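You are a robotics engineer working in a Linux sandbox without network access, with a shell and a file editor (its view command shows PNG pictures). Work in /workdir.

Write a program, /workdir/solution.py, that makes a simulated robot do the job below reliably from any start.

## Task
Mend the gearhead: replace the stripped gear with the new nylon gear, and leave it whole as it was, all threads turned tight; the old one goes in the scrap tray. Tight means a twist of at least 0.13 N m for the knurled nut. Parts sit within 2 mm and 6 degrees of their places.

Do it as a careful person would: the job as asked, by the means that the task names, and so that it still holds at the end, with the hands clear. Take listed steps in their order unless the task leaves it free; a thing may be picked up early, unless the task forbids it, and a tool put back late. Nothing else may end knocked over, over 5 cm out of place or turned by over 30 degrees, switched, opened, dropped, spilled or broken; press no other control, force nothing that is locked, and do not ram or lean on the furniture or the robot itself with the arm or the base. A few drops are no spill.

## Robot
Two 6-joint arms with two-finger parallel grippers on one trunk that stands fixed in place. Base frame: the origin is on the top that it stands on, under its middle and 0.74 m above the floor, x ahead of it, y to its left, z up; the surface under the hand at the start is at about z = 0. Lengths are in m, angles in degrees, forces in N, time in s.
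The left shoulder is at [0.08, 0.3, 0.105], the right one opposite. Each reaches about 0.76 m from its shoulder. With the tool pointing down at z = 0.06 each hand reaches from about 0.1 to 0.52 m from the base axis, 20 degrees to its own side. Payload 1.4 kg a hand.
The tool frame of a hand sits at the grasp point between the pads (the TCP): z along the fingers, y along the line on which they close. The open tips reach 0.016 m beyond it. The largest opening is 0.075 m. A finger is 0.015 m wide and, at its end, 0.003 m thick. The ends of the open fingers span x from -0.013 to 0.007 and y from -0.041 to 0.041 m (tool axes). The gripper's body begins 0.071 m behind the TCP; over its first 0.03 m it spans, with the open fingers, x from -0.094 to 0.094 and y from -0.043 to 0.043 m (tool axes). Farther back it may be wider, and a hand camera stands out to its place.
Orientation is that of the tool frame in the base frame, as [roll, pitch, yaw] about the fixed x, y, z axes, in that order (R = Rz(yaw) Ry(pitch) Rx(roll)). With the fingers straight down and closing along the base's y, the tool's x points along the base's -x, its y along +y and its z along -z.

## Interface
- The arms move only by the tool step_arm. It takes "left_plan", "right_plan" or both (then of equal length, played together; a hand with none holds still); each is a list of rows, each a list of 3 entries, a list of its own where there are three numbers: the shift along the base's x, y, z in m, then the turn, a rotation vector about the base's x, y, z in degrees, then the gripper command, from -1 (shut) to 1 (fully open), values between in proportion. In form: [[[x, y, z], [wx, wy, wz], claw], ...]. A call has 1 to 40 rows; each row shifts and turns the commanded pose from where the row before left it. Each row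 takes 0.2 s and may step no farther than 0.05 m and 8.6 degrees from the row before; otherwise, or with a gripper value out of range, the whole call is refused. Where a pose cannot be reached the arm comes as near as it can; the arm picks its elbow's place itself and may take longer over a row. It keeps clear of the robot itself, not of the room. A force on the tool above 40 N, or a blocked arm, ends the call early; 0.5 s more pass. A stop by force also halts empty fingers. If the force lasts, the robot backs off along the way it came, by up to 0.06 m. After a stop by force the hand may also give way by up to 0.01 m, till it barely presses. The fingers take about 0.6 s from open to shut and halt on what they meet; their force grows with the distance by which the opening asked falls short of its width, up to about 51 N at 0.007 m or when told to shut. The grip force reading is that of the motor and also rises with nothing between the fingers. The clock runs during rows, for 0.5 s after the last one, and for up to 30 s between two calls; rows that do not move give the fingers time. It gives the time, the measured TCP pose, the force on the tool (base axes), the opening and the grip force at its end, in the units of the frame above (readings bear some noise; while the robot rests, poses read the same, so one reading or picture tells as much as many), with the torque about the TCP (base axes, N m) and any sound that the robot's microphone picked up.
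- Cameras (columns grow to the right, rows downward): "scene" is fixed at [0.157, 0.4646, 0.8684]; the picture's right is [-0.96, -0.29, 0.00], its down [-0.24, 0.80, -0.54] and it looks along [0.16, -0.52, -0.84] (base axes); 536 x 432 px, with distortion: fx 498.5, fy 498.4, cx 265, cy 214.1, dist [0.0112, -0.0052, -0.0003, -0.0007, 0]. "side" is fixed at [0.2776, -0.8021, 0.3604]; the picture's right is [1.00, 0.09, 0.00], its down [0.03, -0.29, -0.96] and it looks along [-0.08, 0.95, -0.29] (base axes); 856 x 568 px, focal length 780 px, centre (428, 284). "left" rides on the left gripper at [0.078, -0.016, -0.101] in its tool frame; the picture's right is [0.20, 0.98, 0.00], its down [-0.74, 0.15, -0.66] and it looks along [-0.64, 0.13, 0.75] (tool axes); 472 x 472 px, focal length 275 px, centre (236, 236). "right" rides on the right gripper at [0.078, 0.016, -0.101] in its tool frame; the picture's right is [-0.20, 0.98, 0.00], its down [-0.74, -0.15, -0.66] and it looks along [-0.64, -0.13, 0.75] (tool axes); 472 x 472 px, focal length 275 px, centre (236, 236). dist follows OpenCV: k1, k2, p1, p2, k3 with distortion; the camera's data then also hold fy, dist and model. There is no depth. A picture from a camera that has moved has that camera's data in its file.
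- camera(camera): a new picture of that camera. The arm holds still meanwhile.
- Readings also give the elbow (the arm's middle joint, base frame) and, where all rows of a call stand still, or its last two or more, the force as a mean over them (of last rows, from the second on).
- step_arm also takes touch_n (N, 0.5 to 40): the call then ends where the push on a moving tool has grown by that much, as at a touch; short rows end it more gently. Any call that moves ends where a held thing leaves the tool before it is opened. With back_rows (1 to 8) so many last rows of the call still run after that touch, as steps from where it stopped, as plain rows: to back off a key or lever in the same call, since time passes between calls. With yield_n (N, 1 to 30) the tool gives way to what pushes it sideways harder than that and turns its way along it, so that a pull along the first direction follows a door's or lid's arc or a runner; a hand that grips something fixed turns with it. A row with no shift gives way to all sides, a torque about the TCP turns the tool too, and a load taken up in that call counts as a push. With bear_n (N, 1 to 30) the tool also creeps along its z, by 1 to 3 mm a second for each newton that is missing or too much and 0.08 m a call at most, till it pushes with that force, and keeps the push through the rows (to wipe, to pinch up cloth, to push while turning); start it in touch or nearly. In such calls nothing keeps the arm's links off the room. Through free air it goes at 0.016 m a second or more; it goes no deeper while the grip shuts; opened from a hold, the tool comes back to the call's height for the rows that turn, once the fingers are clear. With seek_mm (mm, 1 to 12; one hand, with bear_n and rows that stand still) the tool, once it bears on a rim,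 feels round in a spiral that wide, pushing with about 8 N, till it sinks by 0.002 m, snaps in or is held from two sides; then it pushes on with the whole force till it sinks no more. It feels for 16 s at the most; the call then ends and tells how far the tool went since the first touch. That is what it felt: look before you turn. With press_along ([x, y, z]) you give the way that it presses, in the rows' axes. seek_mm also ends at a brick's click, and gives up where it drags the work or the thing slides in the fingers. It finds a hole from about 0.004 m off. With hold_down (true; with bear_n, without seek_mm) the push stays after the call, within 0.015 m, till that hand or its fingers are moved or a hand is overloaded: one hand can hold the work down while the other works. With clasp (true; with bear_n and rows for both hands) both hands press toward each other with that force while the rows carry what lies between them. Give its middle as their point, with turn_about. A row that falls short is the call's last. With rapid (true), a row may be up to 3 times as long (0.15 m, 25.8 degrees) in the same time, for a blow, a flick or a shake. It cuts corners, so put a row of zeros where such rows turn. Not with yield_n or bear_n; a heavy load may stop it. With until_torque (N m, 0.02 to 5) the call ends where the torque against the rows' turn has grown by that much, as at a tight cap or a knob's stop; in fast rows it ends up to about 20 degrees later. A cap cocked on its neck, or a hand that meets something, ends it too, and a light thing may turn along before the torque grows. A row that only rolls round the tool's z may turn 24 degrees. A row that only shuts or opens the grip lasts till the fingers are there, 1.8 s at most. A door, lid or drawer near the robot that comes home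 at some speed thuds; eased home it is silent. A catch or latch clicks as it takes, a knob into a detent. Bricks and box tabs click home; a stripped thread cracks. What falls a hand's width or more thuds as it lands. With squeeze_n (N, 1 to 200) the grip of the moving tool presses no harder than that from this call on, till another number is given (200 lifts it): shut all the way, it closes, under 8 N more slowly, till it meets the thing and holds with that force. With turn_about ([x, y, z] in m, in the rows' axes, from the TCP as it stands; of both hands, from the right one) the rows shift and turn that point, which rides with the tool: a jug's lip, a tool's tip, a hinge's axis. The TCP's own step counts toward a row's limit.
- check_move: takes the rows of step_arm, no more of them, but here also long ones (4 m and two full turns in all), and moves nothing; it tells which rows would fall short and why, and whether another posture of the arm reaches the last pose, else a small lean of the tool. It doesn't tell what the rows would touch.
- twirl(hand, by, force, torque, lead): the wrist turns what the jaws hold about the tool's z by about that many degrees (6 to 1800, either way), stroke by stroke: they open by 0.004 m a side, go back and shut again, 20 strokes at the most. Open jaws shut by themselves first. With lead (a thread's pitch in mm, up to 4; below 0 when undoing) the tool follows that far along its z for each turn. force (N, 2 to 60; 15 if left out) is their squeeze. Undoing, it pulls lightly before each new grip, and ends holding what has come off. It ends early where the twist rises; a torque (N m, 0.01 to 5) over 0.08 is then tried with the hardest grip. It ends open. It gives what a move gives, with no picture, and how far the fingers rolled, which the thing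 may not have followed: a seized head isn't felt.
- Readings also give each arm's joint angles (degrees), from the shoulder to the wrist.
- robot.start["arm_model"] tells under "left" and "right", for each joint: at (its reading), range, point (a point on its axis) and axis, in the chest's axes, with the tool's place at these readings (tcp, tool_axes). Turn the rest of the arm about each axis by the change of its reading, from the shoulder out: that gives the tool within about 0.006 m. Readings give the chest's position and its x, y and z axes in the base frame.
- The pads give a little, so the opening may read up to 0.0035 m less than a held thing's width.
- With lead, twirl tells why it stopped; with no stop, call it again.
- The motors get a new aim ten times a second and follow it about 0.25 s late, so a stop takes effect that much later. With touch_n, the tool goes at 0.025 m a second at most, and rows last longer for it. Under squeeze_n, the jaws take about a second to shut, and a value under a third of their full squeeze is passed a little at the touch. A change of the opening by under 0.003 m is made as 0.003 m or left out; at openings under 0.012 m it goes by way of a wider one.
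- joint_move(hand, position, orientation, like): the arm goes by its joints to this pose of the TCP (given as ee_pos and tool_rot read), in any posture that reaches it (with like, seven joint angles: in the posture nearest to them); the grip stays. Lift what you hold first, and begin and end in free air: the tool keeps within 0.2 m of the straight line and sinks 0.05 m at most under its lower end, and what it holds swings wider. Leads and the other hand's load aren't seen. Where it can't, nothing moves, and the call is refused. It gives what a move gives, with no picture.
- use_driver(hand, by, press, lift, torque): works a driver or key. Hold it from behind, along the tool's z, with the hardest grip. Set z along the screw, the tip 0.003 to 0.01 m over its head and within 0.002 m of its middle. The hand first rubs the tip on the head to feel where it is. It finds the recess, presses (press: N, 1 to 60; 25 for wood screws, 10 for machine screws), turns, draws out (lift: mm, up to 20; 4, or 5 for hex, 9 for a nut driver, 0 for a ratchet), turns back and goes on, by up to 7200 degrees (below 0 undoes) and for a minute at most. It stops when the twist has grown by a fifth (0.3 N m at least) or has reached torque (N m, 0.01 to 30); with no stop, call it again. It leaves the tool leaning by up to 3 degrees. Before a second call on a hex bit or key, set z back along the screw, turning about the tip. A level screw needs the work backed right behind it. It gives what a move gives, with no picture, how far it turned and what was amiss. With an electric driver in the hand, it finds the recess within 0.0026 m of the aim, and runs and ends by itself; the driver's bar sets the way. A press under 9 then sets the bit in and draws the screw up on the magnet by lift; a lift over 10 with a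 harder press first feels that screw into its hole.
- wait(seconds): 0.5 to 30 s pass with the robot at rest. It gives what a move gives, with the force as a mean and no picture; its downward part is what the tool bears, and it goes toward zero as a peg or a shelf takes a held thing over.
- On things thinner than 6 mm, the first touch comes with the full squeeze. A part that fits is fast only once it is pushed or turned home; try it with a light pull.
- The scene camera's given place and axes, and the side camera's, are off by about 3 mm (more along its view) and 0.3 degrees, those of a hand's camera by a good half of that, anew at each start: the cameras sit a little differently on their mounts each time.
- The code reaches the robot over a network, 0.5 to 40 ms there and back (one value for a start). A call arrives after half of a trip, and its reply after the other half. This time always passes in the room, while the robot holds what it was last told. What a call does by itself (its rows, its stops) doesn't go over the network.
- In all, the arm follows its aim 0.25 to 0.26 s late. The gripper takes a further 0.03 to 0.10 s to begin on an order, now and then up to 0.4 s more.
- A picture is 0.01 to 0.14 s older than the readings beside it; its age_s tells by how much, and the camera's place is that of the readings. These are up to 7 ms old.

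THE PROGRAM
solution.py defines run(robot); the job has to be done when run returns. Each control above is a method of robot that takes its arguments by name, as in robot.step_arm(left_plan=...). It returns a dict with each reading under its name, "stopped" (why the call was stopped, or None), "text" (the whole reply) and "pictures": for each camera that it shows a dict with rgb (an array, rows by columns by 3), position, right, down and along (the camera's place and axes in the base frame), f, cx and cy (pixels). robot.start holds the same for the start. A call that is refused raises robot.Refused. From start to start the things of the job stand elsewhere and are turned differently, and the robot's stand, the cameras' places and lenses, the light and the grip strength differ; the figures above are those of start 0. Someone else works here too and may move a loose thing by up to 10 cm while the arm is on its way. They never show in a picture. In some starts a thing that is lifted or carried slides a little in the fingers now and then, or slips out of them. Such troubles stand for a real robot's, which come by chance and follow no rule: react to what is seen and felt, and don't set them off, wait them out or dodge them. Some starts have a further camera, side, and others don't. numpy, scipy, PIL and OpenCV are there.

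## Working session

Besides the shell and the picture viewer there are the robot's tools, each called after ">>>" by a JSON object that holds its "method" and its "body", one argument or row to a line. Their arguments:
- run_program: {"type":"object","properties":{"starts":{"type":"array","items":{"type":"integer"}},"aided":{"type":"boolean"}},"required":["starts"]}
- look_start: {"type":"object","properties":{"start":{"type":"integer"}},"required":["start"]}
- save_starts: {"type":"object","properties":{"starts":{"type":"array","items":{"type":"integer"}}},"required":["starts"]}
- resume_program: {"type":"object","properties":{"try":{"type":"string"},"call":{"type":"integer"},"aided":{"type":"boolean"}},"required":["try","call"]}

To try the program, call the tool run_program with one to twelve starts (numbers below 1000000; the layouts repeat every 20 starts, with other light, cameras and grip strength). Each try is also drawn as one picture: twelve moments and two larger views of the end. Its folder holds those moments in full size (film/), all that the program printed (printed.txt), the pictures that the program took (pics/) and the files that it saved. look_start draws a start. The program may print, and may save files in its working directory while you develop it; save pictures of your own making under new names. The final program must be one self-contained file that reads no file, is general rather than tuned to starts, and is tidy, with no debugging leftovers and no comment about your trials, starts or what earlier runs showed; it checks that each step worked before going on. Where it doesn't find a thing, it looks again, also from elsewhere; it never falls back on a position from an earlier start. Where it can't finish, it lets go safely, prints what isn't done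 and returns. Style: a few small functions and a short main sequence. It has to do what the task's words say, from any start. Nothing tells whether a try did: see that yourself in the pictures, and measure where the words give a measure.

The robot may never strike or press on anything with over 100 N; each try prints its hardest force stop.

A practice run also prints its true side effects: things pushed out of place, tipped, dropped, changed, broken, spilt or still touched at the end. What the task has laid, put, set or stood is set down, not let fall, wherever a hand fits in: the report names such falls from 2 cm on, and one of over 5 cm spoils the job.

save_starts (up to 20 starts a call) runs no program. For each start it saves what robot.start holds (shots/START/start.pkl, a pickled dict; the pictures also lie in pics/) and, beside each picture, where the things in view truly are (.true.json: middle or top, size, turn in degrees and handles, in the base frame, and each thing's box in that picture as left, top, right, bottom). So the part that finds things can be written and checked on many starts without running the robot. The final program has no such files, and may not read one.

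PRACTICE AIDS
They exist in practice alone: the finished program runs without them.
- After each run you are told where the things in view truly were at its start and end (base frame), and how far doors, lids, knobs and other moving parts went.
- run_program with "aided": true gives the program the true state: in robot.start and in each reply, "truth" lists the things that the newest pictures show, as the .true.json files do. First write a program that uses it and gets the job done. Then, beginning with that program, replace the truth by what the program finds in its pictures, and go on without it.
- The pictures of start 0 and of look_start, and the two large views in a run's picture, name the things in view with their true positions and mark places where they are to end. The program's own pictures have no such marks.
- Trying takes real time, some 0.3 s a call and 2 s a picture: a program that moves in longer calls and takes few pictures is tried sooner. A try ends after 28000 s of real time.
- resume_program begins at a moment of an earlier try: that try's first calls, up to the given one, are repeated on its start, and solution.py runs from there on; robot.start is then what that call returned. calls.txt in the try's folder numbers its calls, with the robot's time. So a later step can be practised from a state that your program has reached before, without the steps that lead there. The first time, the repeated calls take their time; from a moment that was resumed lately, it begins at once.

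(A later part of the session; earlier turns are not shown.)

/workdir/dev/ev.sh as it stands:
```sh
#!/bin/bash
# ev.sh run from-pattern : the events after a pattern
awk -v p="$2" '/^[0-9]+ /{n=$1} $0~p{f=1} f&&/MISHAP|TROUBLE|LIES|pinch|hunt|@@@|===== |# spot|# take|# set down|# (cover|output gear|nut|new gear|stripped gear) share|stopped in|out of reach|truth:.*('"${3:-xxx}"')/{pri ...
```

```bash
cd /workdir && cat dev/c3_*.py dev/c4_*.py dev/c5_*.py
```

```text
# ---------------------------------------------------------------- the things
# The gearhead's frame lies on the bench under the middle of its cover, the output shaft toward -y.
# A part's frame lies in the middle of its underside.

AXIS = np.zeros(2)
STUDS = [np.array([x * 19.5, y * 59]) * MM for y in (-1, 1) for x in (-1, 1)]
SHAFT, MIDDLE, INPUT = np.array([[0, -29.8], [0, 0.6], [0, 29.6]]) * MM
BASE_TOP, COVER_TOP = 24 * MM, 53 * MM
HOUSING = [box(AXIS, 0.0445, 0.1047, 0, 0.006), box(AXIS, 0.029, 0.068, 0, BASE_TOP)]
FITTINGS = [box((0, y), 0.0175, 0.012, 0.006, 0.022) for y in (-0.08, 0.08)] + [
    drum(pin, 0.003, BASE_TOP, top) for pin, top in zip([*STUDS, SHAFT, MIDDLE, INPUT], [0.061] * 4 + [0.036, 0.048, 0.041])]
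PINION = 12
TRAY_FLOOR = 4 * MM
ANY_WAY = np.arange(0, 360, 15) * DEG


class Kind:
    """What a thing looks like and how it is held.

    It is made of convex bodies, the widest first, and lies still on the mat at the tilts in rests.
    rim is the border of its patch of colour, and turns are the yaws in which its edges look different.
    The fingers shut to width with the tool at hold from the thing's frame, heading toward one of grips.
    It is free of its pins when it has risen by entry.
    """

    def __init__(self, bodies, edges, rim, colour, turns=(0,), width=0.0, hold=(0, 0, 0), grips=ANY_WAY,
                 entry=0.0, teeth=0, rests=(0,), dark=False):
        self.bodies, self.hull, self.rests = bodies, np.vstack(bodies), np.array(rests) * DEG
        self.shape, self.rim, self.colour, self.dark, self.turns = Shape(edges), rim, colour, dark, turns
        self.width, self.hold, self.grips, self.entry, self.teeth = width, hold, grips, entry, teeth
        reach = np.linalg.norm(rim[:, 0, :2], axis=1)
        self.round = np.ptp(reach) < MM
        self.margin = min(0.25 * reach.min(), 6 * MM)
        self.yaws = [0] if self.round else np.arange(0, 180, 5) * DEG

    def held(self, grip):
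        """The thing's pose in the tool's frame."""
        return inverse(spun(grip) @ down(self.hold, 0))


class Part:
    """A thing of the job: fitted at its seat, loose at its pose, or held at hold in a hand.

    While a tumbled part is held, rest is the frame in it that is to come level onto the mat.
    """

    def __init__(self, name, kind, seat=None, fitted=True):
        self.name, self.kind, self.seat, self.fitted = name, kind, seat, fitted
        self.pose = seat if fitted else None
        self.hold = self.gripped = self.width = self.rest = None

    def has_slid(self):
        slide = gap(self.hold, self.gripped)
        return norm(slide[:3]) > 1.5 * MM or norm(slide[3:5]) > 3 * DEG

    def hull(self):
        return apply(self.pose, self.kind.hull)

    def bodies(self, T):
        return [apply(T, body) for body in self.kind.bodies]


def cover_edges(z):
    edges = [rectangle(-0.0121, 0.0121, -0.0081, 0.0422, z + 0.0002)]
    for s in (-1, 1):
        edges += [line((s * 0.029, -0.046, z), (s * 0.029, 0.046, z)),
                  line((-0.009, s * 0.068, z), (0.009, s * 0.068, z))]
    return edges


def nut_edges(centre, z):
    return [ring(centre, 0.0092, z + 0.013, 27), ring(centre, 0.003, z + 0.013, 10)]


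def cluster(colour, height, dark=False):
    """A gear wheel with a pinion on top."""
    return Kind([drum(AXIS, 0.02, 0, 0.0057), drum(AXIS, 0.0095, 0.0057, height)],
                [teeth(26, 0.0057), teeth(PINION, height), ring(AXIS, 0.003, height, 10)],
                ring(AXIS, 0.0195, 0.006, 20), colour, np.arange(-90, 90, 2) * DEG, 0.0195, (0, 0, 0.023),
                np.arange(15, 360, 30) * DEG, 0.016, 26, (0, 180), dark)


NEW_GEAR, OLD_GEAR, BRASS_GEAR = cluster("pale", 0.0148), cluster("other", 0.0148, True), cluster("other", 0.0128)
OUTPUT_GEAR = Kind([drum(AXIS, 0.0215, 0.0147, 0.0207), drum(AXIS, 0.0076, 0, 0.0147), drum(AXIS, 0.0038, 0.0207, 0.052)],
                   [apply(spun(np.pi / 28), teeth(28, 0.0207)), ring(AXIS, 0.0038, 0.052, 10)],
                   ring(AXIS, 0.021, 0.021, 20), "other", np.arange(-6, 7, 2) * DEG, 0.0075, (0, 0, 0.042),
                   entry=0.0115, teeth=28, rests=(0, 45, 120), dark=True)
NUT = Kind([drum(AXIS, 0.0093, 0.003, 0.013), drum(AXIS, 0.0056, 0, 0.003)], nut_edges(AXIS, 0), ring(AXIS, 0.0092, 0.013),
           "other", width=0.0175, hold=(0, 0, 0.0215), entry=0.006, rests=(0, 90, 180))
COVER = Kind([box(AXIS, 0.029, 0.068, 0, 0.029)], cover_edges(0.029) + [ring(stud, 0.0035, 0.029, 10) for stud in STUDS],
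             rectangle(-0.029, 0.029, -0.068, 0.068, 0.029, 0.012), "blue",
             np.add.outer([0, 180], np.arange(-4, 5, 2)).ravel() * DEG, 0.057, (-0.018, 0, 0.028),
             np.array([90, -90]) * DEG, 0.035)
TRAY = Kind([box(AXIS, 0.065, 0.05, 0, 0.035)], [rectangle(-0.065, 0.065, -0.05, 0.05, 0.035)],
            rectangle(-0.065, 0.065, -0.05, 0.05, 0.035, 0.012), "red")


def gearhead_shape(eye, nuts, covered, geared):
    """The gearhead's edges with these nuts on, with or without its cover and its output gear."""
    edges = [rectangle(-0.0445, 0.0445, -0.1047, 0.1047, 0.0053)]
    blocks = [block(AXIS, 0.0282, 0.067, 0, (COVER_TOP if covered else BASE_TOP) - 0.0005),
              block(AXIS, 0.016, 0.091, 0, 0.017)]
    for s in (-1, 1):
        edges.append(path([(-0.0174, s * 0.07, 0.0177), (-0.0174, s * 0.0916, 0.0177),
                           (0.0174, s * 0.0916, 0.0177), (0.0174, s * 0.07, 0.0177)]))
    if covered:
        edges += cover_edges(COVER_TOP)
    else:
        edges += [post(stud, 0.003, 0.027, 0.056, eye) for stud in STUDS]
        edges += [line((s * 0.0287, -0.058, BASE_TOP), (s * 0.0287, 0.058, BASE_TOP), 4 * MM) for s in (-1, 1)]
        edges += [line((-0.02, s * 0.0675, BASE_TOP), (0.02, s * 0.0675, BASE_TOP)) for s in (-1, 1)]
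        edges += [ring(MIDDLE, 0.0023, 0.0473, 10), ring(INPUT, 0.0023, 0.0404, 10)]
        blocks += [block(INPUT, 0.019, 0.019, 0, 0.03), block(MIDDLE, 0.019, 0.019, 0, 0.037)]
    if geared:
        edges.append(ring(SHAFT, 0.0038, 0.0765, 10))
        blocks += [block(SHAFT, 0.004, 0.004, 0, 0.076), block(SHAFT, 0.02, 0.02, 0, 0.045)]
    else:
        edges.append(ring(SHAFT, 0.005, 0.0244))
    for stud in nuts:
        edges += nut_edges(stud, COVER_TOP)
        blocks.append(block(stud, 0.009, 0.009, 0, 0.065))
    return Shape(edges, blocks)


def find_gearhead(view, tilt=0.01):
    """How well the gearhead shows in a picture whose camera may be off by tilt degrees, and its frame."""
    score, cover = view.search(COVER, np.array([0.3, 0, BASE_TOP]), 0.3)
    if score < 0.3:
        return 0, None
    guesses = np.array([at_height(cover, 0) @ level((x * MM, y * MM, 0), flip)
                        for flip in (0, np.pi) for x in (-3, 3) for y in range(-30, 31, 6)])
    fit = view.measure(gearhead_shape(None, STUDS, True, True), guesses, doubt([10, 10, 2 * tilt], [tilt, tilt, 5]),
                       len(guesses), (4, 3, 2, 1.5, 1.5))
    note("gearhead", view, fit, score)
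    return fit.share * (fit.count > 80), level(fit.pose[:3, 3] * [1, 1, 0], heading(fit.pose))


# ---------------------------------------------------------------- the bench

CELL = 4 * MM


def hand_points(T, jaws, bearing):
    """Points on the outside of the fingers, the gripper's body, its camera and the wrist."""
    fingers = [(x, side * (jaws / 2 + 0.003 + flare * rise), TIP - rise)
               for rise in np.arange(0, 0.075, 0.008) for side in (-1, 1) for flare in (0, 0.2, 0.4)
               for x in np.linspace(0.007, -0.007 - max(rise, 1.6 * rise - 0.025), 5)]
    body = [(x, y, -0.071 - 0.2 * max(x, 0)) for x in np.arange(-0.1, 0.11, 0.02) for y in (-0.045, 0, 0.045)]
    wrist = apply(level(apply(T, [-0.044, 0, -0.14]), bearing), [(0.11, y, 0) for y in (-0.035, 0, 0.035)])
    return np.vstack([apply(T, fingers + body), wrist])


class Bench:
    """A map of where the mat is bare."""

    def __init__(self):
        self.corner = np.array([-0.1, -0.6])
        self.places = np.stack(np.meshgrid(np.arange(200), np.arange(300), [0]), -1)[:, :, 0] * CELL
        self.places[..., :2] += self.corner
        self.bare = np.zeros(self.places.shape[:2], bool)

    def cells(self, points):
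        index = ((points[..., :2] - self.corner) / CELL).round().astype(np.int32)
        return np.clip(index, 0, np.array(self.bare.shape[::-1]) - 1)

    def patch(self, points):
        return cv2.fillPoly(np.zeros(self.bare.shape, np.uint8), [cv2.convexHull(self.cells(points))], 1) > 0

    def see(self, view):
        """Takes in a picture, and gives the cells where it shows something other than mat."""
        other, blocked = np.moveaxis(sample(np.dstack([view.mask("other"), view.blocked]), view.project(self.places)), 2, 0)
        shown = (blocked < 0.1) & (np.linalg.norm(self.places - view.pose[:3, 3], axis=2) < 2.2 * view.pose[2, 3])
        self.bare |= shown & (other < 0.5)
        return shown & (other >= 0.5)

    def confine(self, view):
        """A copy of a hand's or a fixed camera's picture with all masked that lies over ground never seen bare."""
        view = view.without([])
        flat = (np.dstack(np.indices(view.blocked.shape)[::-1]) - view.centre) / view.focal
        rays = flat @ view.pose[:3, :2].T + view.pose[:3, 2]
        ground = view.pose[:3, 3] - rays * view.pose[2, 3] / np.minimum(rays[..., 2:], -1e-3)
        view.blocked[self.read(cv2.erode(np.uint8(self.bare), np.ones((3, 3))), ground) == 0] = 1
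        return view

    def read(self, layer, points):
        cells = self.cells(points)
        return layer[cells[..., 1], cells[..., 0]]

    def stack(self, hulls):
        return np.max([self.patch(hull) * np.float32(hull[:, 2].max()) for hull in hulls], 0)

    def unknown(self, hulls):
        """The cells that were never seen bare, apart from those at these things."""
        return ~self.bare & (cv2.dilate(self.stack(hulls), np.ones((5, 5))) == 0)

    def heights(self, hulls, skipped):
        """How high things stand, but for the skipped ones. What is not known may rise steeply from its edge."""
        depth = cv2.distanceTransform(np.uint8(self.unknown(hulls + skipped)), cv2.DIST_L2, 3) * CELL
        return np.maximum(self.stack(hulls), np.minimum(3 * depth, 0.01 + 2 * depth))

    def room(self, heights, arm, T, jaws, bodies=()):
        """How far the hand at T and the bodies in it stay above what stands round them. The mat may be nearer."""
        heights = cv2.dilate(np.where(heights > 0, heights, np.float32(-0.006)), np.ones((3, 3)))
        points = hand_points(T, jaws, arm.bearing(T[:3, 3]))
        return min([*points[:, 2] - self.read(heights, points),
                    *(body[:, 2].min() - heights[self.patch(body)].max() for body in bodies)])

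    def spots(self, heights, kind, yaw, near, margin):
        """Poses in which a thing has bare mat all round it, the nearest first."""
        rim = self.cells(apply(level(np.r_[self.corner + 25 * CELL, 0], yaw), kind.rim[:, 0]))
        taken = cv2.dilate(np.uint8(heights > 0), cv2.fillPoly(np.zeros((51, 51), np.uint8), [rim], 1))
        places = self.places[::2, ::2][cv2.distanceTransform(1 - taken, cv2.DIST_L2, 3)[::2, ::2] * CELL > margin]
        return [level(place, yaw) for place in places[np.argsort(np.linalg.norm(places - near, axis=1))]]


# ---------------------------------------------------------------- parts that have tumbled

VOXEL = 3 * MM
PITCHES = np.array([-45, 30]) * DEG


class Silhouettes:
    """Finds how a part lies from several pictures; each comes with the evidence of its pixels, from -1 to 1.

    The part lies on the mat or on one of the hulls, never on ground that is not known.
    Only its two widest bodies are drawn, since a polished shaft mirrors what is round it.
    """

    def __init__(self, kind, pictures, bench, hulls):
        heights = np.where(bench.unknown(hulls), np.float32(1), bench.stack(hulls))
        self.kind, self.pictures, self.bench = kind, pictures, bench
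        self.middle = kind.bodies[0].mean(0)
        self.bodies, self.hull = [body - self.middle for body in kind.bodies[:2]], kind.hull - self.middle
        self.sizes = np.sort(np.ptp(kind.bodies[0], axis=0))
        self.low, self.high = (grow(heights, np.ones((3, 3))) for grow in (cv2.erode, cv2.dilate))
        self.random = np.random.default_rng(0)

    def guesses(self, near, count=60000):
        """Poses round near that the pictures leave room for."""
        corner = near * [1, 1, 0] - [44 * VOXEL, 44 * VOXEL, 0]
        voxels = np.moveaxis(np.indices((89, 89, 36)), 0, 3) * VOXEL + corner
        volume = np.mean([sample(cv2.GaussianBlur(evidence, (0, 0), 1.5), view.project(voxels.reshape(89, -1, 3)))
                          for view, evidence in self.pictures], 0).reshape(89, 89, 36)
        weight = np.maximum(volume.ravel().astype(float) - 0.3, 1e-6) ** 2
        places = self.random.choice(voxels.reshape(-1, 3), count, p=weight / weight.sum())
        axes = Rotation.from_quat(self.random.normal(size=(count, 4))).as_matrix()
        if not self.kind.round:
            axes[axes[:, 2, 2] < 0, :, 1:] *= -1
        inner = np.vstack([share * body for body in self.bodies for share in ((0.85,) if self.kind.round else (0.85, 0.4))])
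        index = ((places[:, None] + inner @ axes.transpose(0, 2, 1) - corner) / VOXEL).round().astype(int)
        filled = volume[tuple(np.clip(index, 0, [88, 88, 35]).transpose(2, 0, 1))].mean(1)
        sunk = np.maximum(-(places[:, 2] + (axes[:, 2] @ self.hull.T).min(1)) - VOXEL, 0)
        return [pose(places[k], axes[k]) for k in np.argsort(50 * sunk - filled)[:200]]

    def score(self, T):
        """The evidence inside the part's outline, less a fine for a pose in which it could not lie."""
        area = 0
        for view, evidence in self.pictures:
            inside = np.zeros(evidence.shape, np.uint8)
            for body in self.bodies:
                cv2.fillConvexPoly(inside, cv2.convexHull(np.int32(view.project(apply(T, body)) * 8)), 1, shift=3)
            area += evidence[inside > 0].sum() * (0.9 * norm((T - view.pose)[:3, 3]) / view.focal[0]) ** 2
        points = apply(T, self.hull)
        low, high = self.bench.read(self.low, points), self.bench.read(self.high, points)
        if high.max() > 0:
            fine = max((low - points[:, 2]).max() - 0.003, (points[:, 2] - high).min() - 0.02, 0) / self.sizes[2]
        else:
            fine = abs(points[:, 2].min()) / self.sizes[2] + 0.5 * np.abs(np.arccos(T[2, 2].clip(-1, 1)) - self.kind.rests).min()
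        return area / (self.sizes[1:].prod() * len(self.pictures)) - fine

    def climb(self, T):
        best = self.score(T), T
        for scale in np.geomspace(1, 0.06, 350):
            step = self.random.normal(size=6) * np.repeat([0.12 * self.sizes[2], 0.3], 3) * self.random.integers(2, size=6)
            T = nudge(best[1], scale * step)
            best = max(best, (self.score(T), T), key=first)
        return best

    def find(self, near):
        """The score and the pose that explain the pictures best."""
        score, T = max(map(self.climb, sorted(self.guesses(near), key=self.score)[-8:]), key=first)
        return score, T @ pose(-self.middle)


def pinches(kind, T, body):
    """Ways to take a body of a part that lies at T between the fingertips.

    Each is the tool's pose and the frame in the part that the hand can then bring level onto the mat.
    """
    length = np.ptp(body[:, 2]) * kind.round
    for along, grip in itertools.product(steps(0.3 * length, 4 * MM), kind.grips):
        middle = level(body.mean(0) + [0, 0, along], grip)
        for pitch in np.arange(-180, 180, 7.5) * DEG:
            tool = middle @ pose(axes=turn([0, np.pi + pitch, 0])) @ pose([0, 0, 0.0035 - TIP])
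            if (T @ tool)[2, 2] < -0.7 and abs((T @ tool)[2, 1]) < 0.26:
                rest = middle @ pose(axes=turn([0, pitch - np.clip(pitch, *PITCHES), 0])) @ spun(-grip)
                lowest = min(apply(inverse(rest), kind.hull)[:, 2].min(), hand_points(inverse(rest) @ tool, 0, 0)[:, 2].min() - 0.004)
                yield T @ tool, rest @ pose([0, 0, lowest])


# ---------------------------------------------------------------- the nuts

SPAN = 116 * DEG
LEAD = 1 * MM / (2 * np.pi)
THREAD = 2060 * DEG
# The wrist winds up by one degree for about 0.1 N m.
SNUG, FIRM, TIGHT = np.array([0.7, 1.5, 2.1]) * DEG


class Wrench:
    """A hand that turns a nut, which stands at place, stroke by stroke."""

    def __init__(self, arm, place):
        self.arm, self.place, self.hold = arm, np.array(place), NUT.held(0)
        self.low, self.high = (sign * next((span for span in SPAN - np.arange(0, 60, 4) * DEG
                                            if arm.lean(self.tool(sign * span)) < 10 * DEG), 0) for sign in (-1, 1))
        self.roll, self.lead, self.turned = 0.0, np.zeros(6), 0.0

    def tool(self, roll):
        return level(self.place, self.arm.bearing(self.place) + roll) @ inverse(self.hold)

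    def arc(self, roll):
        start, self.roll = self.roll, roll
        return [self.tool(angle) for angle in np.linspace(start, roll, int(abs(roll - start) / (22 * DEG)) + 2)[1:]]

    def regrip(self, roll):
        """Opens the fingers and rolls back round the nut."""
        self.hold = NUT.held(0)
        self.arm.swing(NUT.width + SLACK, *self.arc(roll), lead=self.lead)
        self.lead[:3] += 0.6 * self.arm.miss(self.tool(roll))[:3]

    def turn(self, roll):
        """Turns the nut with the hardest grip. Gives the angle by which the wrist is wound up."""
        by = roll - self.roll
        self.place[2] += LEAD * by
        self.turned += abs(by)
        self.arm.swing(*[0.0][:int(self.arm.jaws > 0)], *self.arc(roll), lead=self.lead)
        note("turn", (self.turned / DEG, self.arm.lag()[5] / DEG, self.arm.miss(self.tool(roll))[:3] * 1000, self.lead[:3] * 1000))
        if not self.arm.holds(NUT.width):
            raise Mishap("the fingers have come off a nut")
        return self.arm.lag()[5] * np.sign(by)

    def undo(self):
        """Turns the nut till a light pull lifts it."""
        self.arm.settle(self.tool(self.low), 1.2 * MM, 2)
        self.roll, self.lead[:3] = self.low, self.arm.lag()[:3]
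        while self.turned < 1.6 * THREAD:
            self.turn(self.high)
            if self.arm.pull():
                return
            self.regrip(self.low)
        raise Mishap("a nut does not come off")

    def start(self, nut):
        """Presses the held nut on its stud and turns it once. Tells whether the thread has taken it."""
        self.hold, self.roll, self.turned = nut.hold, self.high, 0.0
        self.place[:2] = (self.arm.pose() @ nut.hold)[:2, 3]
        self.place[2] = nut.seat[2, 3] + NUT.entry
        self.arm.sink(raised(self.tool(self.high), -0.004), 1.5 * MM, 0.007)
        note("on stud", (gap(self.arm.pose() @ nut.hold, nut.seat)[:3] * 1000,))
        self.lead[:3] = self.arm.lag()[:3] - 0.003 * UP[:3]
        self.turn(self.low)
        self.lead[2] += 0.004
        self.arm.shift(0.004 * UP)
        self.place[:2] = nut.seat[:2, 3]
        return not self.arm.pull()

    def tighten(self):
        """Runs the nut down, and turns it on in small steps till the wrist is wound up enough."""
        while self.turned + self.high - self.low < 0.85 * THREAD:
            self.regrip(self.high)
            self.turn(self.low)
        twists, bearing = [], 0.0
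        twist = most = 0.0
        while twist < TIGHT and bearing < 50 * DEG and self.turned < 1.6 * THREAD:
            if self.roll < self.low + 4 * DEG:
                self.regrip(self.high)
            step = min(np.clip(12 * (TIGHT - twist), 4 * DEG, 20 * DEG), self.roll - self.low)
            twists.append(self.turn(self.roll - step))
            twist = twists[-1] - min(np.median(twists[:8]), DEG)
            most, bearing = max(most, twist), (bearing + step) * (twist > SNUG)
        self.arm.shift(-self.arm.lag() * [0, 0, 0, 0, 0, 0.7])
        self.arm.move(NUT.width + SLACK, raised(self.arm.pose(), 0.025), lead=self.lead)
        note("tight", (self.turned / DEG, most / DEG))
        if most < FIRM:
            raise Mishap("a nut does not get tight")
```

```bash
cd /workdir && sed -n 1,330p dev/c6_job.py
```

```text
# ---------------------------------------------------------------- the job

TRUNK = [ring(AXIS, radius, top)[:, 0] for radius, top in ((0.052, 0.05), (0.035, 0.1), (0.018, 0.2))]
CLEAR = 18 * MM
TRIES = [level((0, 0, 0))] * 2 + [level(apply(spun(k * 2.4), [radius * MM, 0, 0]), turned * DEG) for k, (radius, turned)
                                  in enumerate([(0.9, 0), (0.9, 0), (0.9, 0), (0, 1), (0, -1), (1.8, 0), (1.8, 0), (1.8, 0)])]


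class Job:
    def __init__(self, robot):
        self.robot, self.bench, self.frame = robot, Bench(), None
        self.arms = [Arm(robot, side) for side in ("right", "left")]
        self.resting, self.active = set(), self.arms[0]

    # ------------------------------------------------------------ looking

    def rest(self, arm):
        if arm not in self.resting:
            arm.travel(arm.facing(arm.foot + [0.2, 0.1 * arm.foot[1], 0]))
            self.resting.add(arm)

    def use(self, arm):
        for other in self.arms:
            if other is not arm:
                self.rest(other)
        self.resting.discard(arm)
        self.active = arm
        return arm

    def overviews(self):
        for arm in self.arms:
            self.rest(arm)
        for name in ("scene", "side"):
            if name in self.robot.start["pictures"]:
                yield View(self.robot.camera(camera=name)["pictures"][name])

    def lay_out(self):
        def seat(centre, z):
            return self.frame @ pose([*centre, z])

        self.nuts = [Part("nut", NUT, seat(stud, COVER_TOP)) for stud in STUDS]
        self.cover = Part("cover", COVER, seat(AXIS, BASE_TOP))
        self.output = Part("output gear", OUTPUT_GEAR, seat(SHAFT, 0.0245))
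        self.old_gear = Part("stripped gear", OLD_GEAR, seat(MIDDLE, 0.0315))
        self.new_gear = Part("new gear", NEW_GEAR, seat(MIDDLE, 0.0315), False)
        self.brass = Part("brass gear", BRASS_GEAR, seat(INPUT, 0.0245))
        self.tray = Part("scrap tray", TRAY, None, False)
        self.parts = [*self.nuts, self.cover, self.output, self.old_gear, self.new_gear, self.brass, self.tray]

    def survey(self):
        """Finds the gearhead, the new gear and the scrap tray."""
        views = [View(self.robot.start["pictures"]["scene"]), *self.overviews()]
        for arm in self.arms:
            if not any(arm.find_mount() or arm.shift(0.02 * UP) for _ in range(3)):
                raise Trouble(f"the {arm.side} hand's camera does not show its fingers")
        self.find_frame(views)
        self.lay_out()
        for view in views:
            self.bench.see(view)
        for arm in self.arms[::-1]:
            views += self.take_bearings(arm)
        for part in self.new_gear, self.tray:
            score, found = max((self.search(view, part, self.frame, 0.5) for view in views), key=first)
            note("survey", (part.name, score, found[:3, 3] * 1000 if score else 0))
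            part.pose = found if score > self.likely(part) else next(self.hunt(part))
        self.bench.bare |= self.bench.patch(self.new_gear.hull())

    def stand(self, arm, roll=0.0):
        """Takes a hand to where it has the gearhead in sight."""
        reach = (self.frame[:3, 3] - arm.foot) * [1, 1, 0]
        self.use(arm).travel(arm.facing(arm.foot + reach * min(1, 0.41 / norm(reach)), roll))

    def find_frame(self, views):
        """Finds the gearhead, with the hands if need be, and makes sure from close by which way round it stands."""
        share, frame = max(map(find_gearhead, views), key=first)
        for arm in self.arms:
            if share < 0.55:
                self.use(arm).travel(arm.facing([0.22, 0.2 * arm.foot[1], 0]))
                share, frame = find_gearhead(arm.look(), 3)
        if share < 0.55:
            raise Trouble("the gearhead is not in sight")
        self.frame, arm = frame, self.arms[1]
        self.stand(arm)
        view, shape = arm.look(), gearhead_shape(None, STUDS, True, True)
        self.frame = max(frame, frame @ spun(np.pi), key=lambda T: view.register(shape, T, doubt(15, 2.5)).count)
        note("flip", ([view.register(shape, T, doubt(15, 2.5)).count for T in (frame, frame @ spun(np.pi))],))

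    def take_bearings(self, arm):
        """Learns a hand's errors from pictures of the gearhead, and gives these pictures."""
        views = []
        for roll in np.array([0, 80, -80, -40, 40, 0]) * DEG:
            self.stand(arm, roll)
            if self.sight(arm):
                views.append(self.view)
            if len(views) == 3:
                return views
        raise Trouble(f"the {arm.side} hand cannot make out the gearhead")

    def hulls(self, skip=None):
        """The things on the bench whose places are known; the gearhead's pale housing comes first."""
        parts = [part for part in self.parts if part.pose is not None and part is not skip]
        return [apply(self.frame, body) for body in HOUSING + FITTINGS] + sum((part.bodies(part.pose) for part in parts), [])

    def heights(self, part):
        robot = TRUNK + [arm.base for arm in self.arms]
        return self.bench.heights(self.hulls(part) + robot, [] if part.pose is None else [part.hull()])

    def search(self, view, part, near, reach):
        return view.without(self.hulls(part)).search(part.kind, near[:3, 3] * [1, 1, 0], reach)

    def likely(self, part):
        """The score from which a patch is worth a closer look. A part that has been handled may have tumbled."""
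        return 0.35 if part is self.tray else 0.68 if part.pose is None else 0.45

    def sight(self, arm):
        """Looks with a hand, and measures what it holds and where it is. Tells whether the gearhead showed."""
        view = arm.look()
        if arm.load is not None:
            self.check_hold(arm, view)
            view = view.without([apply(view.pose @ inverse(arm.mount) @ arm.load.hold, arm.load.kind.hull)])
        nuts = [stud for stud, nut in zip(STUDS, self.nuts) if nut.fitted]
        shape = gearhead_shape(apply(inverse(self.frame), view.pose[:3, 3]), nuts, self.cover.fitted, self.output.fitted)
        located = arm.locate(view, self.frame, shape)
        view.pose, self.view = arm.pose() @ arm.mount, view
        self.taken = self.bench.see(view) if arm.fixes else np.zeros_like(self.bench.bare)
        note("at", apply(inverse(self.frame), arm.pose()[:3, 3]) * 1000)
        return located

    def check_hold(self, arm, view):
        """Measures how the held part sits in the fingers."""
        part, view = arm.load, view.without([])
        if part.rest is not None:
            return
        view.pose = arm.mount
        turns = [yaw for yaw in part.kind.turns if abs(yaw) < 9 * DEG]
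        spread = doubt([2, 0.5, 0.5], [0.7, 1.5, 2 * (len(turns) > 1) + 0.01])
        near = variants(part.hold, (steps(0.002, 0.6 * MM), [0], [0]), turns)
        fit = view.measure(part.kind.shape, near, spread)
        note("hold", view, fit, fit.pose[:3, 3] * 1000, fit.pose[:2, 2] / DEG)
        if fit.share < 0.48:
            wide = [variants(nudge(part.hold, [0, 0, 0, 0, tilt, 0]), (steps(0.01, MM), [0], steps(0.008, 4 * MM) + 0.004), turns)
                    for tilt in steps(21 * DEG, 7 * DEG)]
            slid = view.measure(part.kind.shape, np.concatenate(wide), spread + doubt([0, 0, 2], [0, 3, 0]), 10)
            note("slid", view, slid, slid.pose[:3, 3] * 1000, slid.pose[:2, 2] / DEG)
            fit = slid if slid.count > 1.25 * fit.count else fit
        if fit.share > 0.48 and fit.count > 11:
            part.hold = fit.pose

    def measure(self, part, near, reach):
        """Looks for the edges of a part that stands about at near in the newest picture."""
        kind, grid = part.kind, steps(reach, 0.7 * MM if part.kind.round else 1.5 * MM)
        fit = self.view.measure(kind.shape, variants(near, (grid, grid, [0]), kind.turns),
                                doubt([2, 2, 0.7], [0.3, 0.3, 2 * (len(kind.turns) > 1) + 0.01]))
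        note(part.name, self.view, fit, fit.pose[:3, 3] * 1000, heading(fit.pose) / DEG)
        if fit.share > 0.72 and fit.count > 0.35 * len(kind.shape.pairs):
            return level(fit.pose[:3, 3], heading(fit.pose))
        return None

    def spot(self, part):
        """Looks for a loose part in the newest picture, near where it was. Tells whether it showed."""
        for reach in 0.015, 0.13:
            score, found = self.search(self.view, part, part.pose, reach)
            note("search", (part.name, reach, score))
            if score > 0.55 and part is not self.tray:
                found = self.measure(part, found @ spun(heading(part.pose) * part.kind.round), 0.003)
            if score > 0.55 and found is not None:
                part.pose = found
                return True
        return False

    def has_room(self, arm, part, T):
        return self.bench.room(self.heights(part), arm, T, OPEN) > 0.01 and arm.lean(T) < 20 * DEG

    def look_from(self, arm, T):
        self.use(arm).travel(T, OPEN)
        self.sight(arm)
        return self.view

    def lookouts(self, part, near):
        """Pictures from the fixed cameras, and then from the hands wherever they have room."""
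        for view in self.overviews():
            yield view.without([hand_points(arm.pose(), OPEN, arm.bearing(arm.pose()[:3, 3])) for arm in self.arms])
        stands = [(arm, arm.facing(apply(level(arm.foot * [1, 1, 0], bearing * np.sign(arm.foot[1])), [radius, 0, TRAVEL]), roll))
                  for arm in self.arms for bearing in np.array([-70, -35, 0, 35]) * DEG
                  for radius, roll in ((0.35, 0), (0.25, 1.2), (0.25, -1.2))]
        for arm, stand in sorted(stands, key=lambda pair: norm((pair[1] - near)[:2, 3])):
            if self.has_room(arm, part, stand):
                yield self.look_from(arm, stand)

    def hunt(self, part):
        """Gives the likely poses of a lost part, from more and more pictures."""
        known, likely, tried = part.pose is not None, self.likely(part), []
        near, far = (part.pose, 0.22) if known else (self.frame, 0.5)
        for view in self.lookouts(part, near):
            view = view.without(TRUNK + [arm.base for arm in self.arms])
            if known and part.kind.round:
                view = self.bench.confine(view)
            for reach in 0.13, far, far:
                score, found = self.search(view, part, near, reach)
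                note("hunt", (part.name, reach, score, found[:3, 3] * 1000 if score else 0))
                if score > likely:
                    view = view.without([apply(found, part.kind.hull)])
                    if sum(norm(gap(found, T)[:2]) < 0.03 for T in tried) < 2:
                        tried.append(found)
                        yield found
        raise Trouble(f"the {part.name} is not to be found")

    def evidence(self, view, part):
        """For each pixel, how much it speaks for a part's being there (1) or against it (-1)."""
        hulls, other = self.hulls(part), view.mask("other")
        value = other * (2 - self.bench.confine(view.without(hulls)).blocked) - 1
        if part is self.cover:
            value = np.maximum(2 * view.mask("blue"), 0.7 * other) - 1
        elif part.kind.dark:
            housing, rest = (view.without(some).blocked for some in (hulls[:len(HOUSING)], hulls[len(HOUSING):]))
            value = np.where(housing, np.minimum(2 * view.mask("dark") - 1, 1 - rest), value)
        return value * (1 - view.blocked)

    def inspect(self, arm, part):
        """Looks at a part from all sides, and gives its pose however it lies, or None."""
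        place, views = at_height(part.pose, TRAVEL)[:3, 3], []
        inward = (arm.foot - place) * [1, 1, 0] / norm((arm.foot - place)[:2])
        for roll in sorted(steps(101 * DEG, 50 * DEG), reverse=bool(arm.roll(arm.pose()) > 0)):
            stands = (arm.facing(place + back * inward, roll) for back in (0, 0.04, -0.04, 0.08, 0.12))
            stand = next((T for T in stands if self.has_room(arm, part, T)), None)
            if stand is not None:
                views.append(self.look_from(arm, stand))
        if len(views) < 2:
            return None
        pictures = [(view, self.evidence(view, part)) for view in views]
        score, found = Silhouettes(part.kind, pictures, self.bench, self.hulls(part)).find(place)
        note("LIES", views, None, part, found, score)
        return found if score > 0.1 else None

    # ------------------------------------------------------------ carrying

    def holds(self, arm, part):
        """The ways to hold a part in which this hand's wrist can bring it to its seat."""
        holds = [part.kind.held(grip) for grip in part.kind.grips]
        return [hold for hold in holds if part.kind.round or abs(arm.roll(part.seat @ inverse(hold))) < SPAN]

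    def grasp(self, arm, part, T, holds=None, heights=None):
        """The best tool pose for a part that stands on the bench at T, with its cost."""
        heights, best = self.heights(part) if heights is None else heights, (np.inf, None)
        for hold in holds or self.holds(arm, part):
            tool = T @ inverse(hold)
            tight = max(0, 0.01 - self.bench.room(heights, arm, tool, part.kind.width + SLACK + 4 * MM))
            cost = tight / (2 * MM) + 0.2 * abs(arm.roll(tool)) + 4 * arm.stops_near(tool)
            if cost < best[0] and tight < 0.06:
                best = min(best, (cost + arm.lean(raised(tool, 0.02)) / (2 * DEG), tool), key=first)
        return best

    def take(self, arm, part, tool, width, rest=None):
        """Comes down round a part and shuts the fingers."""
        arm.move(raised(tool, 0.004), lead=arm.lag(), pace=0.012)
        arm.settle(tool, MM, 3)
        note("take", arm.miss(tool)[:3] * 1000)
        if arm.miss(tool)[2] < -4 * MM:
            arm.balk()
        arm.move(0.0, STILL)
        if not arm.holds(width):
            raise Mishap(f"the {part.name} is not in the fingers")
        hold = inverse(arm.pose()) @ part.pose
        hold[1, 3] = 0
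        if not part.fitted:
            self.bench.bare |= self.bench.patch(part.hull())
        self.have(arm, part, hold, rest)

    def have(self, arm, part, hold, rest=None):
        """Notes how a part sits in the fingers that have just shut on it."""
        arm.load, part.pose, part.fitted = part, None, False
        part.hold, part.rest, part.width = hold, rest, arm.read("opening")
        self.check_hold(arm, arm.look())
        part.gripped = part.hold

    def draw_up(self, arm):
        """Raises the held part slowly till it is free of any pins."""
        arm.move(*arm.way(arm.pose(), raised(arm.pose(), arm.load.kind.entry + 0.01), 0.005), lead=arm.lag())

    def carry(self, arm, tool):
        """Takes the held part to above a tool pose, no higher than it has to be, so that it cannot fall far."""
        part, here = arm.load, arm.pose()
        heights = np.maximum(cv2.dilate(self.heights(part), np.ones((5, 5))), 0.015)
        way = [here, *arm.way(here, at_height(tool, here[2, 3]), 0.025)]
        needs = [T[2, 3] + CLEAR - self.bench.room(heights, arm, T, part.width, part.bodies(T @ part.hold)) for T in way]
        needs = [min(max(needs[:k + 2]), max(needs[max(k - 1, 0):]), TRAVEL + 0.02) for k in range(len(way))]
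        note("carry", (np.array(needs) * 1000,))
        arm.move(*map(at_height, way, needs), pace=0.035)

    def release(self, arm, height=0.0):
        """Opens the fingers; the part stays where it stands."""
        part, arm.load = arm.load, None
        T = arm.pose() @ part.hold
        part.pose = at_height(level(T[:3, 3], heading(T)), height)
        arm.move(min(OPEN, part.width + SLACK), raised(arm.pose(), 0.03), lead=arm.lag(), pace=0.015)

    def set_down(self, arm, tool, height=0.0):
        """Lowers the held part till it stands, and lets go."""
        arm.move(raised(tool, 0.008), lead=arm.lag(), pace=0.025)
        arm.sink(raised(tool, -0.012), 3 * MM, 0.006)
        note("set down", (arm.pose()[2, 3] - tool[2, 3]) * 1000)
        self.release(arm, height)

    def turned_holds(self, part):
        hold = part.hold if part.rest is None else part.hold @ part.rest
        return [hold @ spun(yaw) for yaw in (ANY_WAY if part.kind.round else (0, np.pi))]

    def free_spot(self, arm, taker):
        """A place on bare mat for the held part: on this hand's side, or where the taker's can have it, too."""
        part, hands = arm.load, {arm, taker or arm}
        heights, near = self.heights(part), self.frame[:3, 3] + [-0.05, 0.4 * sum(hand.foot[1] for hand in hands), 0]
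        for margin, inner, outer in (0.026, 0.22, 0.39), (0.02, 0.18, 0.41), (0.014, 0.16, 0.44):
            for spot in self.bench.spots(heights, part.kind, heading(self.frame), near, margin):
                if all(inner < norm((spot[:3, 3] - hand.foot)[:2]) < outer for hand in hands):
                    cost, tool = self.grasp(arm, part, spot, self.turned_holds(part), heights)
                    if cost < 1 and (taker is None or self.grasp(taker, part, tool @ part.hold, None, heights)[0] < 1):
                        return tool @ part.hold
        raise Trouble(f"there is no room for the {part.name}")

    def park(self, arm, taker=None):
        """Stands the held part on the mat, at a spot that still looks bare from close by."""
        part = arm.load
        for _ in range(4):
            spot = self.free_spot(arm, taker)
            self.carry(arm, spot @ inverse(part.hold))
            self.sight(arm)
            patch = self.bench.patch(apply(spot, part.kind.hull))
            note("spot", (spot[:3, 3] * 1000, (patch & self.taken).sum(), patch.sum()))
```

```bash
cd /workdir && sed -n 330,620p dev/c6_job.py; cat dev/c7_main.py
```

```text
            note("spot", (spot[:3, 3] * 1000, (patch & self.taken).sum(), patch.sum()))
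            if (patch & self.taken).sum() < 0.3 * patch.sum():
                return self.set_down(arm, spot @ inverse(part.hold))
            self.bench.bare &= ~self.taken
        raise Trouble(f"there is no room for the {part.name}")

    def pick(self, arm, part):
        """Tries once to pick up a loose part: True if it is held, False if it was elsewhere, None if it didn't show."""
        tool = self.grasp(arm, part, part.pose)[1]
        if tool is None or not self.has_room(arm, part, at_height(tool, TRAVEL)):
            return None
        self.use(arm).travel(tool, min(OPEN, part.kind.width + 2 * SLACK))
        for rise in 0.03, None:
            self.sight(arm)
            if not self.spot(part):
                return None
            last, (cost, tool) = tool, self.grasp(arm, part, part.pose)
            if tool is None or norm(gap(tool, last)[:2]) > (0.02 if rise else 0.006):
                return False
            arm.move(*arm.way(arm.pose(), raised(tool, rise or 0.02)), min(OPEN, part.kind.width + SLACK + 4 * MM),
                     lead=arm.lag())
        self.take(arm, part, tool, part.kind.width)
        return True

    def pinch(self, arm, part):
        """The best way to take a tumbled part: its cost, the tool's pose, the part's width there and its rest."""
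        best, heights = (np.inf,), self.heights(part)
        for body, placed in zip(part.kind.bodies, part.bodies(part.pose)):
            width = np.ptp(body[:, 0])
            for tool, rest in pinches(part.kind, part.pose, body):
                tight = max(0, 0.008 - self.bench.room(heights, arm, tool, min(OPEN, width + 1.5 * SLACK)))
                cost = tight / (2 * MM) + 4 * np.arccos(rest[2, 2]) + 6 * abs(tool[2, 1]) + 3 * (1 + tool[2, 2])
                cost += 0.3 * abs(arm.roll(tool)) + 4 * arm.stops_near(tool) + (width < part.kind.hull[:, 0].max())
                if cost < best[0] and tight < 0.02 and abs(arm.roll(tool)) < 100 * DEG:
                    best = min(best, (cost + arm.lean(tool, raised(tool, 0.03)) / (2 * DEG), tool, width, rest), key=first)
            heights = np.maximum(heights, self.bench.stack([placed]))
        return best

    def set_up(self, part):
        """Sets a tumbled part on the mat, as upright as the hand can. False if the part showed, None if it didn't."""
        arm, last = self.nearest(part.pose), part.pose
        found = self.inspect(arm, part)
        if found is None:
            return None
        part.pose = found
        cost, *way = self.pinch(arm, part)
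        note("pinch", (cost, *((way[0][:3, 3] * 1000, way[0][:3, 2], way[1], np.arccos(way[2][2, 2]) / DEG) if way else ())))
        if cost < np.inf and norm((part.hull().mean(0) - last[:3, 3])[:2]) < 0.025:
            arm.travel(way[0], min(OPEN, way[1] + 1.5 * SLACK))
            self.sight(arm)
            arm.move(raised(way[0], 0.035), lead=arm.lag())
            self.sight(arm)
            self.take(arm, part, *way)
            self.draw_up(arm)
            self.park(arm)
        part.pose = level(part.hull().mean(0) * [1, 1, 0], heading(part.pose))
        return False

    def fetch(self, arm, part):
        """Gets a loose part into this hand from wherever it is; the other hand brings it nearer if need be."""
        if arm.load is part and part.rest is None:
            return
        for hand in self.arms:
            if hand.load is part:
                self.park(hand, arm)
        guesses, shown = self.hunt(part), None if part.pose is None else True
        for _ in range(12):
            if shown is None:
                part.pose = next(guesses)
            costs = {hand: self.grasp(hand, part, part.pose)[0] for hand in self.arms}
            hand = arm if costs[arm] < min(costs.values()) + 1.5 else min(costs, key=costs.get)
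            shown = self.pick(hand, part)
            if shown and hand is arm and part.hold[2, 2] < -np.cos(3 * DEG):
                return
            if shown:
                self.park(hand, arm)
            if shown is None:
                shown = self.set_up(part)
        raise Trouble(f"the {part.name} cannot be picked up")

    # ------------------------------------------------------------ the gearhead

    def along(self, arm, tools):
        """Of some tool poses, the one with the camera looking along the gearhead."""
        return min(tools, key=lambda tool: 2 * abs(wrap(heading(tool) - heading(self.frame) - np.pi / 2, np.pi))
                   + abs(arm.roll(tool)))

    def seat_grasp(self, arm, part):
        return self.along(arm, [part.seat @ inverse(hold) for hold in self.holds(arm, part)])

    def nearest(self, T):
        return min(self.arms, key=lambda arm: norm((T[:3, 3] - arm.foot)[:2]))

    def arm_for(self, part):
        if part.kind is NUT:
            return self.nearest(part.seat)
        return min(self.arms, key=lambda arm: arm.lean(raised(self.seat_grasp(arm, part), part.kind.entry + 0.006)) / DEG
                   + (arm.side == "left"))

    def approach(self, arm, part, tool):
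        """Brings the open fingers over a fitted part, and makes sure of where they are."""
        arm.travel(tool, min(OPEN, part.kind.width + SLACK + 8 * MM * (part.kind is not NUT)))
        self.sight(arm)
        arm.move(raised(tool, 0.025), lead=arm.lag())
        if not self.sight(arm):
            raise Mishap("the gearhead is not where it was seen")

    def lift_out(self, arm, part):
        """Draws a fitted part straight up off its pins."""
        tool = self.seat_grasp(arm, part)
        self.approach(arm, part, tool)
        self.take(arm, part, tool, part.kind.width)
        self.draw_up(arm)

    def line_up(self, arm, seat):
        """Brings the held part to rest just over the pins of a seat."""
        part, over = arm.load, raised(seat, arm.load.kind.entry + 0.003)
        if part.has_slid():
            raise Mishap(f"the {part.name} has slid in the fingers")
        arm.move(*arm.way(arm.pose(), raised(over, 0.004) @ inverse(part.hold)), lead=arm.lag())
        arm.settle(over @ inverse(part.hold), 0.5 * MM, 2)
        for _ in range(3):
            self.sight(arm)
            note("miss", gap(arm.pose() @ part.hold, seat) * np.repeat([1000, 1 / DEG], 3))
            if arm.settle(over @ inverse(part.hold), 0.45 * MM):
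                break

    def meshing_seats(self, part):
        """The seats of a part, turned so that a gear's teeth fall between those of the pinion that drives it."""
        if not part.kind.teeth:
            return [part.seat]
        driver = self.new_gear if part is self.output else self.brass
        phase = (heading(self.frame) - heading(driver.pose)) * PINION
        return [level(part.seat[:3, 3], heading(self.frame) + (phase + k * 2 * np.pi) / part.kind.teeth)
                for k in range(part.kind.teeth)]

    def push_home(self, arm, seat):
        """Lowers a part that is on its pins; a gear is turned a little if its teeth meet. Tells whether it is home."""
        part = arm.load
        for share in (0, 1 / 3, -1 / 3, 1 / 6, 1 / 2) if part.kind.teeth else (0, 0):
            tool = seat @ spun(share * 2 * np.pi / max(part.kind.teeth, 1)) @ inverse(part.hold)
            if share:
                arm.settle(at_height(tool, arm.pose()[2, 3] + 0.003), MM, 3)
            arm.sink(raised(tool, -0.003), 3 * MM)
            self.sight(arm)
            note("home", gap(arm.pose() @ part.hold, seat) * np.repeat([1000, 1 / DEG], 3))
            if (arm.pose() @ part.hold)[2, 3] < seat[2, 3] + 1.5 * MM:
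                return True
        return False

    def insert(self, arm, part):
        """Sets the held part on its pins."""
        tool = self.along(arm, [seat @ inverse(part.hold) for seat in self.meshing_seats(part)])
        part.seat = tool @ part.hold
        self.carry(arm, tool)
        self.sight(arm)
        for shift in TRIES:
            seat = part.seat @ shift
            self.line_up(arm, seat)
            if arm.sink(raised(seat, part.kind.entry - 0.004) @ inverse(part.hold), 1.5 * MM) and self.push_home(arm, seat):
                self.release(arm, seat[2, 3])
                part.fitted = True
                return
        raise Mishap(f"the {part.name} does not go onto its seat")

    def unscrew(self, arm, nut):
        """Turns a nut off its stud and holds it."""
        wrench = Wrench(arm, nut.seat[:3, 3])
        self.approach(arm, nut, wrench.tool(wrench.low))
        arm.move(wrench.tool(wrench.low), lead=arm.lag(), pace=0.012)
        wrench.undo()
        self.have(arm, nut, NUT.held(0))

    def screw_on(self, arm, nut):
        """Starts the held nut on its stud and turns it tight."""
        nut.hold = nut.hold @ spun(heading(inverse(nut.hold)))
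        wrench = Wrench(arm, nut.seat[:3, 3] + [0, 0, NUT.entry])
        self.carry(arm, wrench.tool(wrench.high))
        self.sight(arm)
        for shift in TRIES[1:5]:
            self.line_up(arm, level(nut.seat[:3, 3], heading(wrench.tool(wrench.high))) @ shift)
            if wrench.start(nut):
                arm.load, nut.pose, nut.fitted = None, nut.seat, True
                return wrench.tighten()
        raise Mishap("a nut does not take its thread")

    # ------------------------------------------------------------ the steps

    def remove(self, arm, part):
        if part.fitted:
            (self.unscrew if part.kind is NUT else self.lift_out)(self.use(arm), part)

    def take_off(self, part):
        """Takes a part off the gearhead, and stands it on the mat or, if it is scrap, in the tray."""
        arm = self.arm_for(part)
        self.remove(arm, part)
        if part is self.old_gear:
            return self.scrap(part)
        self.fetch(arm, part)
        self.park(arm)

    def scrap(self, part):
        """Stands a part in the middle of the scrap tray."""
        guesses, shown = self.hunt(self.tray), self.tray.pose is not None
        for roll in np.tile([0, 70, -70], 3) * DEG:
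            if not shown:
                for arm in self.arms:
                    if arm.load is part:
                        self.park(arm)
                self.tray.pose = next(guesses)
            arm = self.nearest(self.tray.pose)
            self.fetch(arm, part)
            last = self.tray.pose
            arm.travel(arm.facing(last[:3, 3], roll))
            self.sight(arm)
            shown = self.spot(self.tray)
            if shown and norm(gap(self.tray.pose, last)[:2]) < 0.025:
                floor, holds = raised(self.tray.pose, TRAY_FLOOR), self.turned_holds(part)
                tool = self.grasp(arm, part, floor, holds, self.heights(self.tray))[1]
                if tool is not None:
                    arm.travel(tool)
                    self.set_down(arm, tool, TRAY_FLOOR)
                    return self.check_tray(arm, part)
        raise Trouble("the scrap tray cannot be reached")

    def check_tray(self, arm, part):
        """Makes sure that the tray is round the part that was just stood in it."""
        arm.travel(arm.pose())
        self.sight(arm)
        if self.spot(self.tray) and norm(gap(part.pose, self.tray.pose)[:2]) > 0.04:
            raise Mishap(f"the {part.name} has not ended in the tray")

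    def put_on(self, part):
        """Fetches a part and fits it."""
        arm = self.arm_for(part)
        self.remove(arm, part)
        self.fetch(arm, part)
        (self.screw_on if part.kind is NUT else self.insert)(arm, part)

    def recover(self, part):
        """Frees the hand after a mishap, and looks for where the part has got to."""
        arm = self.active
        if arm.load is not None and arm.holds(part.width):
            return self.park(arm)
        if arm.load is not None:
            arm.load, part.pose = None, arm.pose() @ part.hold
        arm.move(min(OPEN, max(part.kind.width, arm.read("opening")) + SLACK))
        arm.travel(arm.pose())
        if part.pose is None:
            return
        part.fitted = False
        if norm(gap(part.pose, part.seat)[:2]) < 0.03:
            self.sight(arm)
            part.fitted = any(self.measure(part, raised(part.seat, rise), MM) is not None for rise in (0, 0.003, 0.006))
        part.pose = part.seat if part.fitted else level(part.pose[:3, 3] * [1, 1, 0], heading(part.pose))

    def do(self, step, part):
        note("STEP", self, None, step.__name__, part.name)
        for attempt in range(6):
            try:
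                if attempt:
                    self.recover(part)
                return step(part)
            except Mishap as mishap:
                print(f"{mishap}; trying again".capitalize())
                note("MISHAP", str(mishap))
        raise Trouble(f"the {part.name} keeps going wrong")

    def withdraw(self, arm):
        """Sets down what a hand still holds, and takes the hand out of the way."""
        for _ in range(3):
            try:
                if arm.load is not None and arm.holds(arm.load.width):
                    self.park(self.use(arm))
                arm.load = None
                if arm not in self.resting:
                    arm.move(min(OPEN, arm.read("opening") + SLACK))
                return self.rest(arm)
            except (Trouble, self.robot.Refused) as trouble:
                print(f"The {arm.side} hand is not clear yet: {trouble}")


def run(robot):
    job, todo = Job(robot), []
    try:
        job.survey()
        todo += [(job.take_off, part) for part in (*job.nuts, job.cover, job.output, job.old_gear)]
        todo += [(job.put_on, part) for part in (job.new_gear, job.output, job.cover, *job.nuts)]
        while todo:
            job.do(*todo[0])
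            del todo[0]
    except (Trouble, robot.Refused) as trouble:
        note("TROUBLE", str(trouble))
        undone = ", ".join(f"{step.__name__.replace('_', ' ')} the {part.name}" for step, part in todo)
        print(f"Stopped: {trouble}. Not done: {undone or 'the whole job'}.")
    for arm in job.arms:
        job.withdraw(arm)
```

```bash
cd /workdir && W=220 bash dev/ev.sh 022_start117 "@@@" "output|leaflet" | head -90
```

```text
365: @@@@@ injected drop of output gear
366: truth: nut [253, -241, 7] t0 y89 | output gear [264, -233, 17] t120 y-147
366: # MISHAP the output gear has slipped from the fingers
380: # LIES output gear score 0.17 [444. -248. 107.] tilt 81 views 5
380: # pinch 2.04 [418.45 -241.4 118.37] [0.66 -0.22 -0.72] 0.04 7.5
392: # LIES output gear score 0.23 [541. -294. 87.] tilt 116 views 5
392: # pinch 4.73 [531.68 -316.36 88.95] [0.3 0.58 -0.75] 0.04 45.0
404: # LIES output gear score 0.70 [546. -321. 0.] tilt 25 views 5
404: # pinch 1.58 [533.15 -304.67 52.8 ] [0.11 -0.14 -0.98] 0.01 0.0
412: # take [0.69 1.01 -2.26]
413: # MISHAP the output gear is not in the fingers
427: # LIES output gear score 0.58 [572. -318. 1.] tilt 28 views 5
427: # pinch 3.01 [554.8 -301.74 52.05] [0.18 -0.13 -0.97] 0.01 0.0
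435: # take [2.61 1.13 5.43]
436: # MISHAP the output gear is not in the fingers
440: # output gear share 0.13 n 20 [0.2 0. 0. 0. 0. -2.7] [639.788 -416.172 0.016] -20.039815387645188
450: # LIES output gear score 0.50 [581. -298. 27.] tilt 121 views 5
450: # pinch 7.28 [584.23 -314.26 29.87] [0.18 0.22 -0.96] 0.04 67.5
458: # take [-5.73 8.14 -29.5 ]
458: # MISHAP the right hand was stopped on its way
459: 459 step r n1 d[0. 0. 0.] w[0. 0. 0.] g67.0 -> t612/1550 [583.9 -320.7 63.5] F [-10.16, -1.47, 25.36] Mz 0.0 o67.0 gf0 stopped in row 1 (right hand): the force on the tool passed its limit at 40 N (the readings are 
459: # MISHAP the right hand was stopped on its way
471: # LIES output gear score 0.32 [632. -290. 23.] tilt 102 views 5
471: # pinch 16.01 [636.66 -309.4 31.48] [0.01 0.22 -0.98] 0.04 45.0
481: # LIES output gear score 0.95 [831. -334. 5.] tilt 45 views 5
481: # pinch 20.66 [809.77 -332.43 26.72] [0.71 -0.06 -0.71] 0.04 0.0
483: # hunt output gear 0.13 0.20116895 [723.38 -363.81 0. ]
483: # hunt output gear 0.22 0.57604134 [605.82 -295.79 0. ]
495: # LIES output gear score 0.34 [634. -289. 26.] tilt 100 views 5
495: # pinch 12.7 [638.2 -308.06 34.96] [0.12 0.23 -0.97] 0.04 45.0
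505: # LIES output gear score 0.96 [829. -334. 5.] tilt 45 views 5
505: # pinch 19.95 [807.35 -332.36 26.69] [0.7 -0.07 -0.71] 0.04 0.0
505: # hunt output gear 0.22 0.35619593 [640.73 -317.84 0. ]
506: # hunt output gear 0.13 0.24903119 [690.31 -339.92 0. ]
506: # hunt output gear 0.22 0.5620467 [617.46 -402.36 0. ]
516: # LIES output gear score 0.46 [820. -382. 29.] tilt 120 views 5
516: # pinch 21.66 [796.72 -379.94 30.06] [0.6 -0.18 -0.78] 0.04 52.5
516: # hunt output gear 0.22 0.5559868 [600.31 -325.19 0. ]
518: # output gear share 0.09 n 13 [-0. 0. -0. -0. 0. 0.2] [645.279 -419.548 -0.001] -1.9902476436698704
528: # LIES output gear score 0.69 [750. -311. 67.] tilt 54 views 5
528: # pinch 13.43 [728.86 -304.79 87.48] [0.6 -0.22 -0.77] 0.04 0.0
530: # hunt output gear 0.13 0.015843356 [686.63 -299.5 0. ]
530: # hunt output gear 0.22 0.73993206 [618.68 -299.46 0. ]
540: # LIES output gear score 0.61 [784. -304. 29.] tilt 120 views 5
540: # pinch 42.81 [795.89 -313.55 32.8 ] [0.09 0.13 -0.99] 0.04 75.0
540: # TROUBLE the output gear cannot be picked up
```

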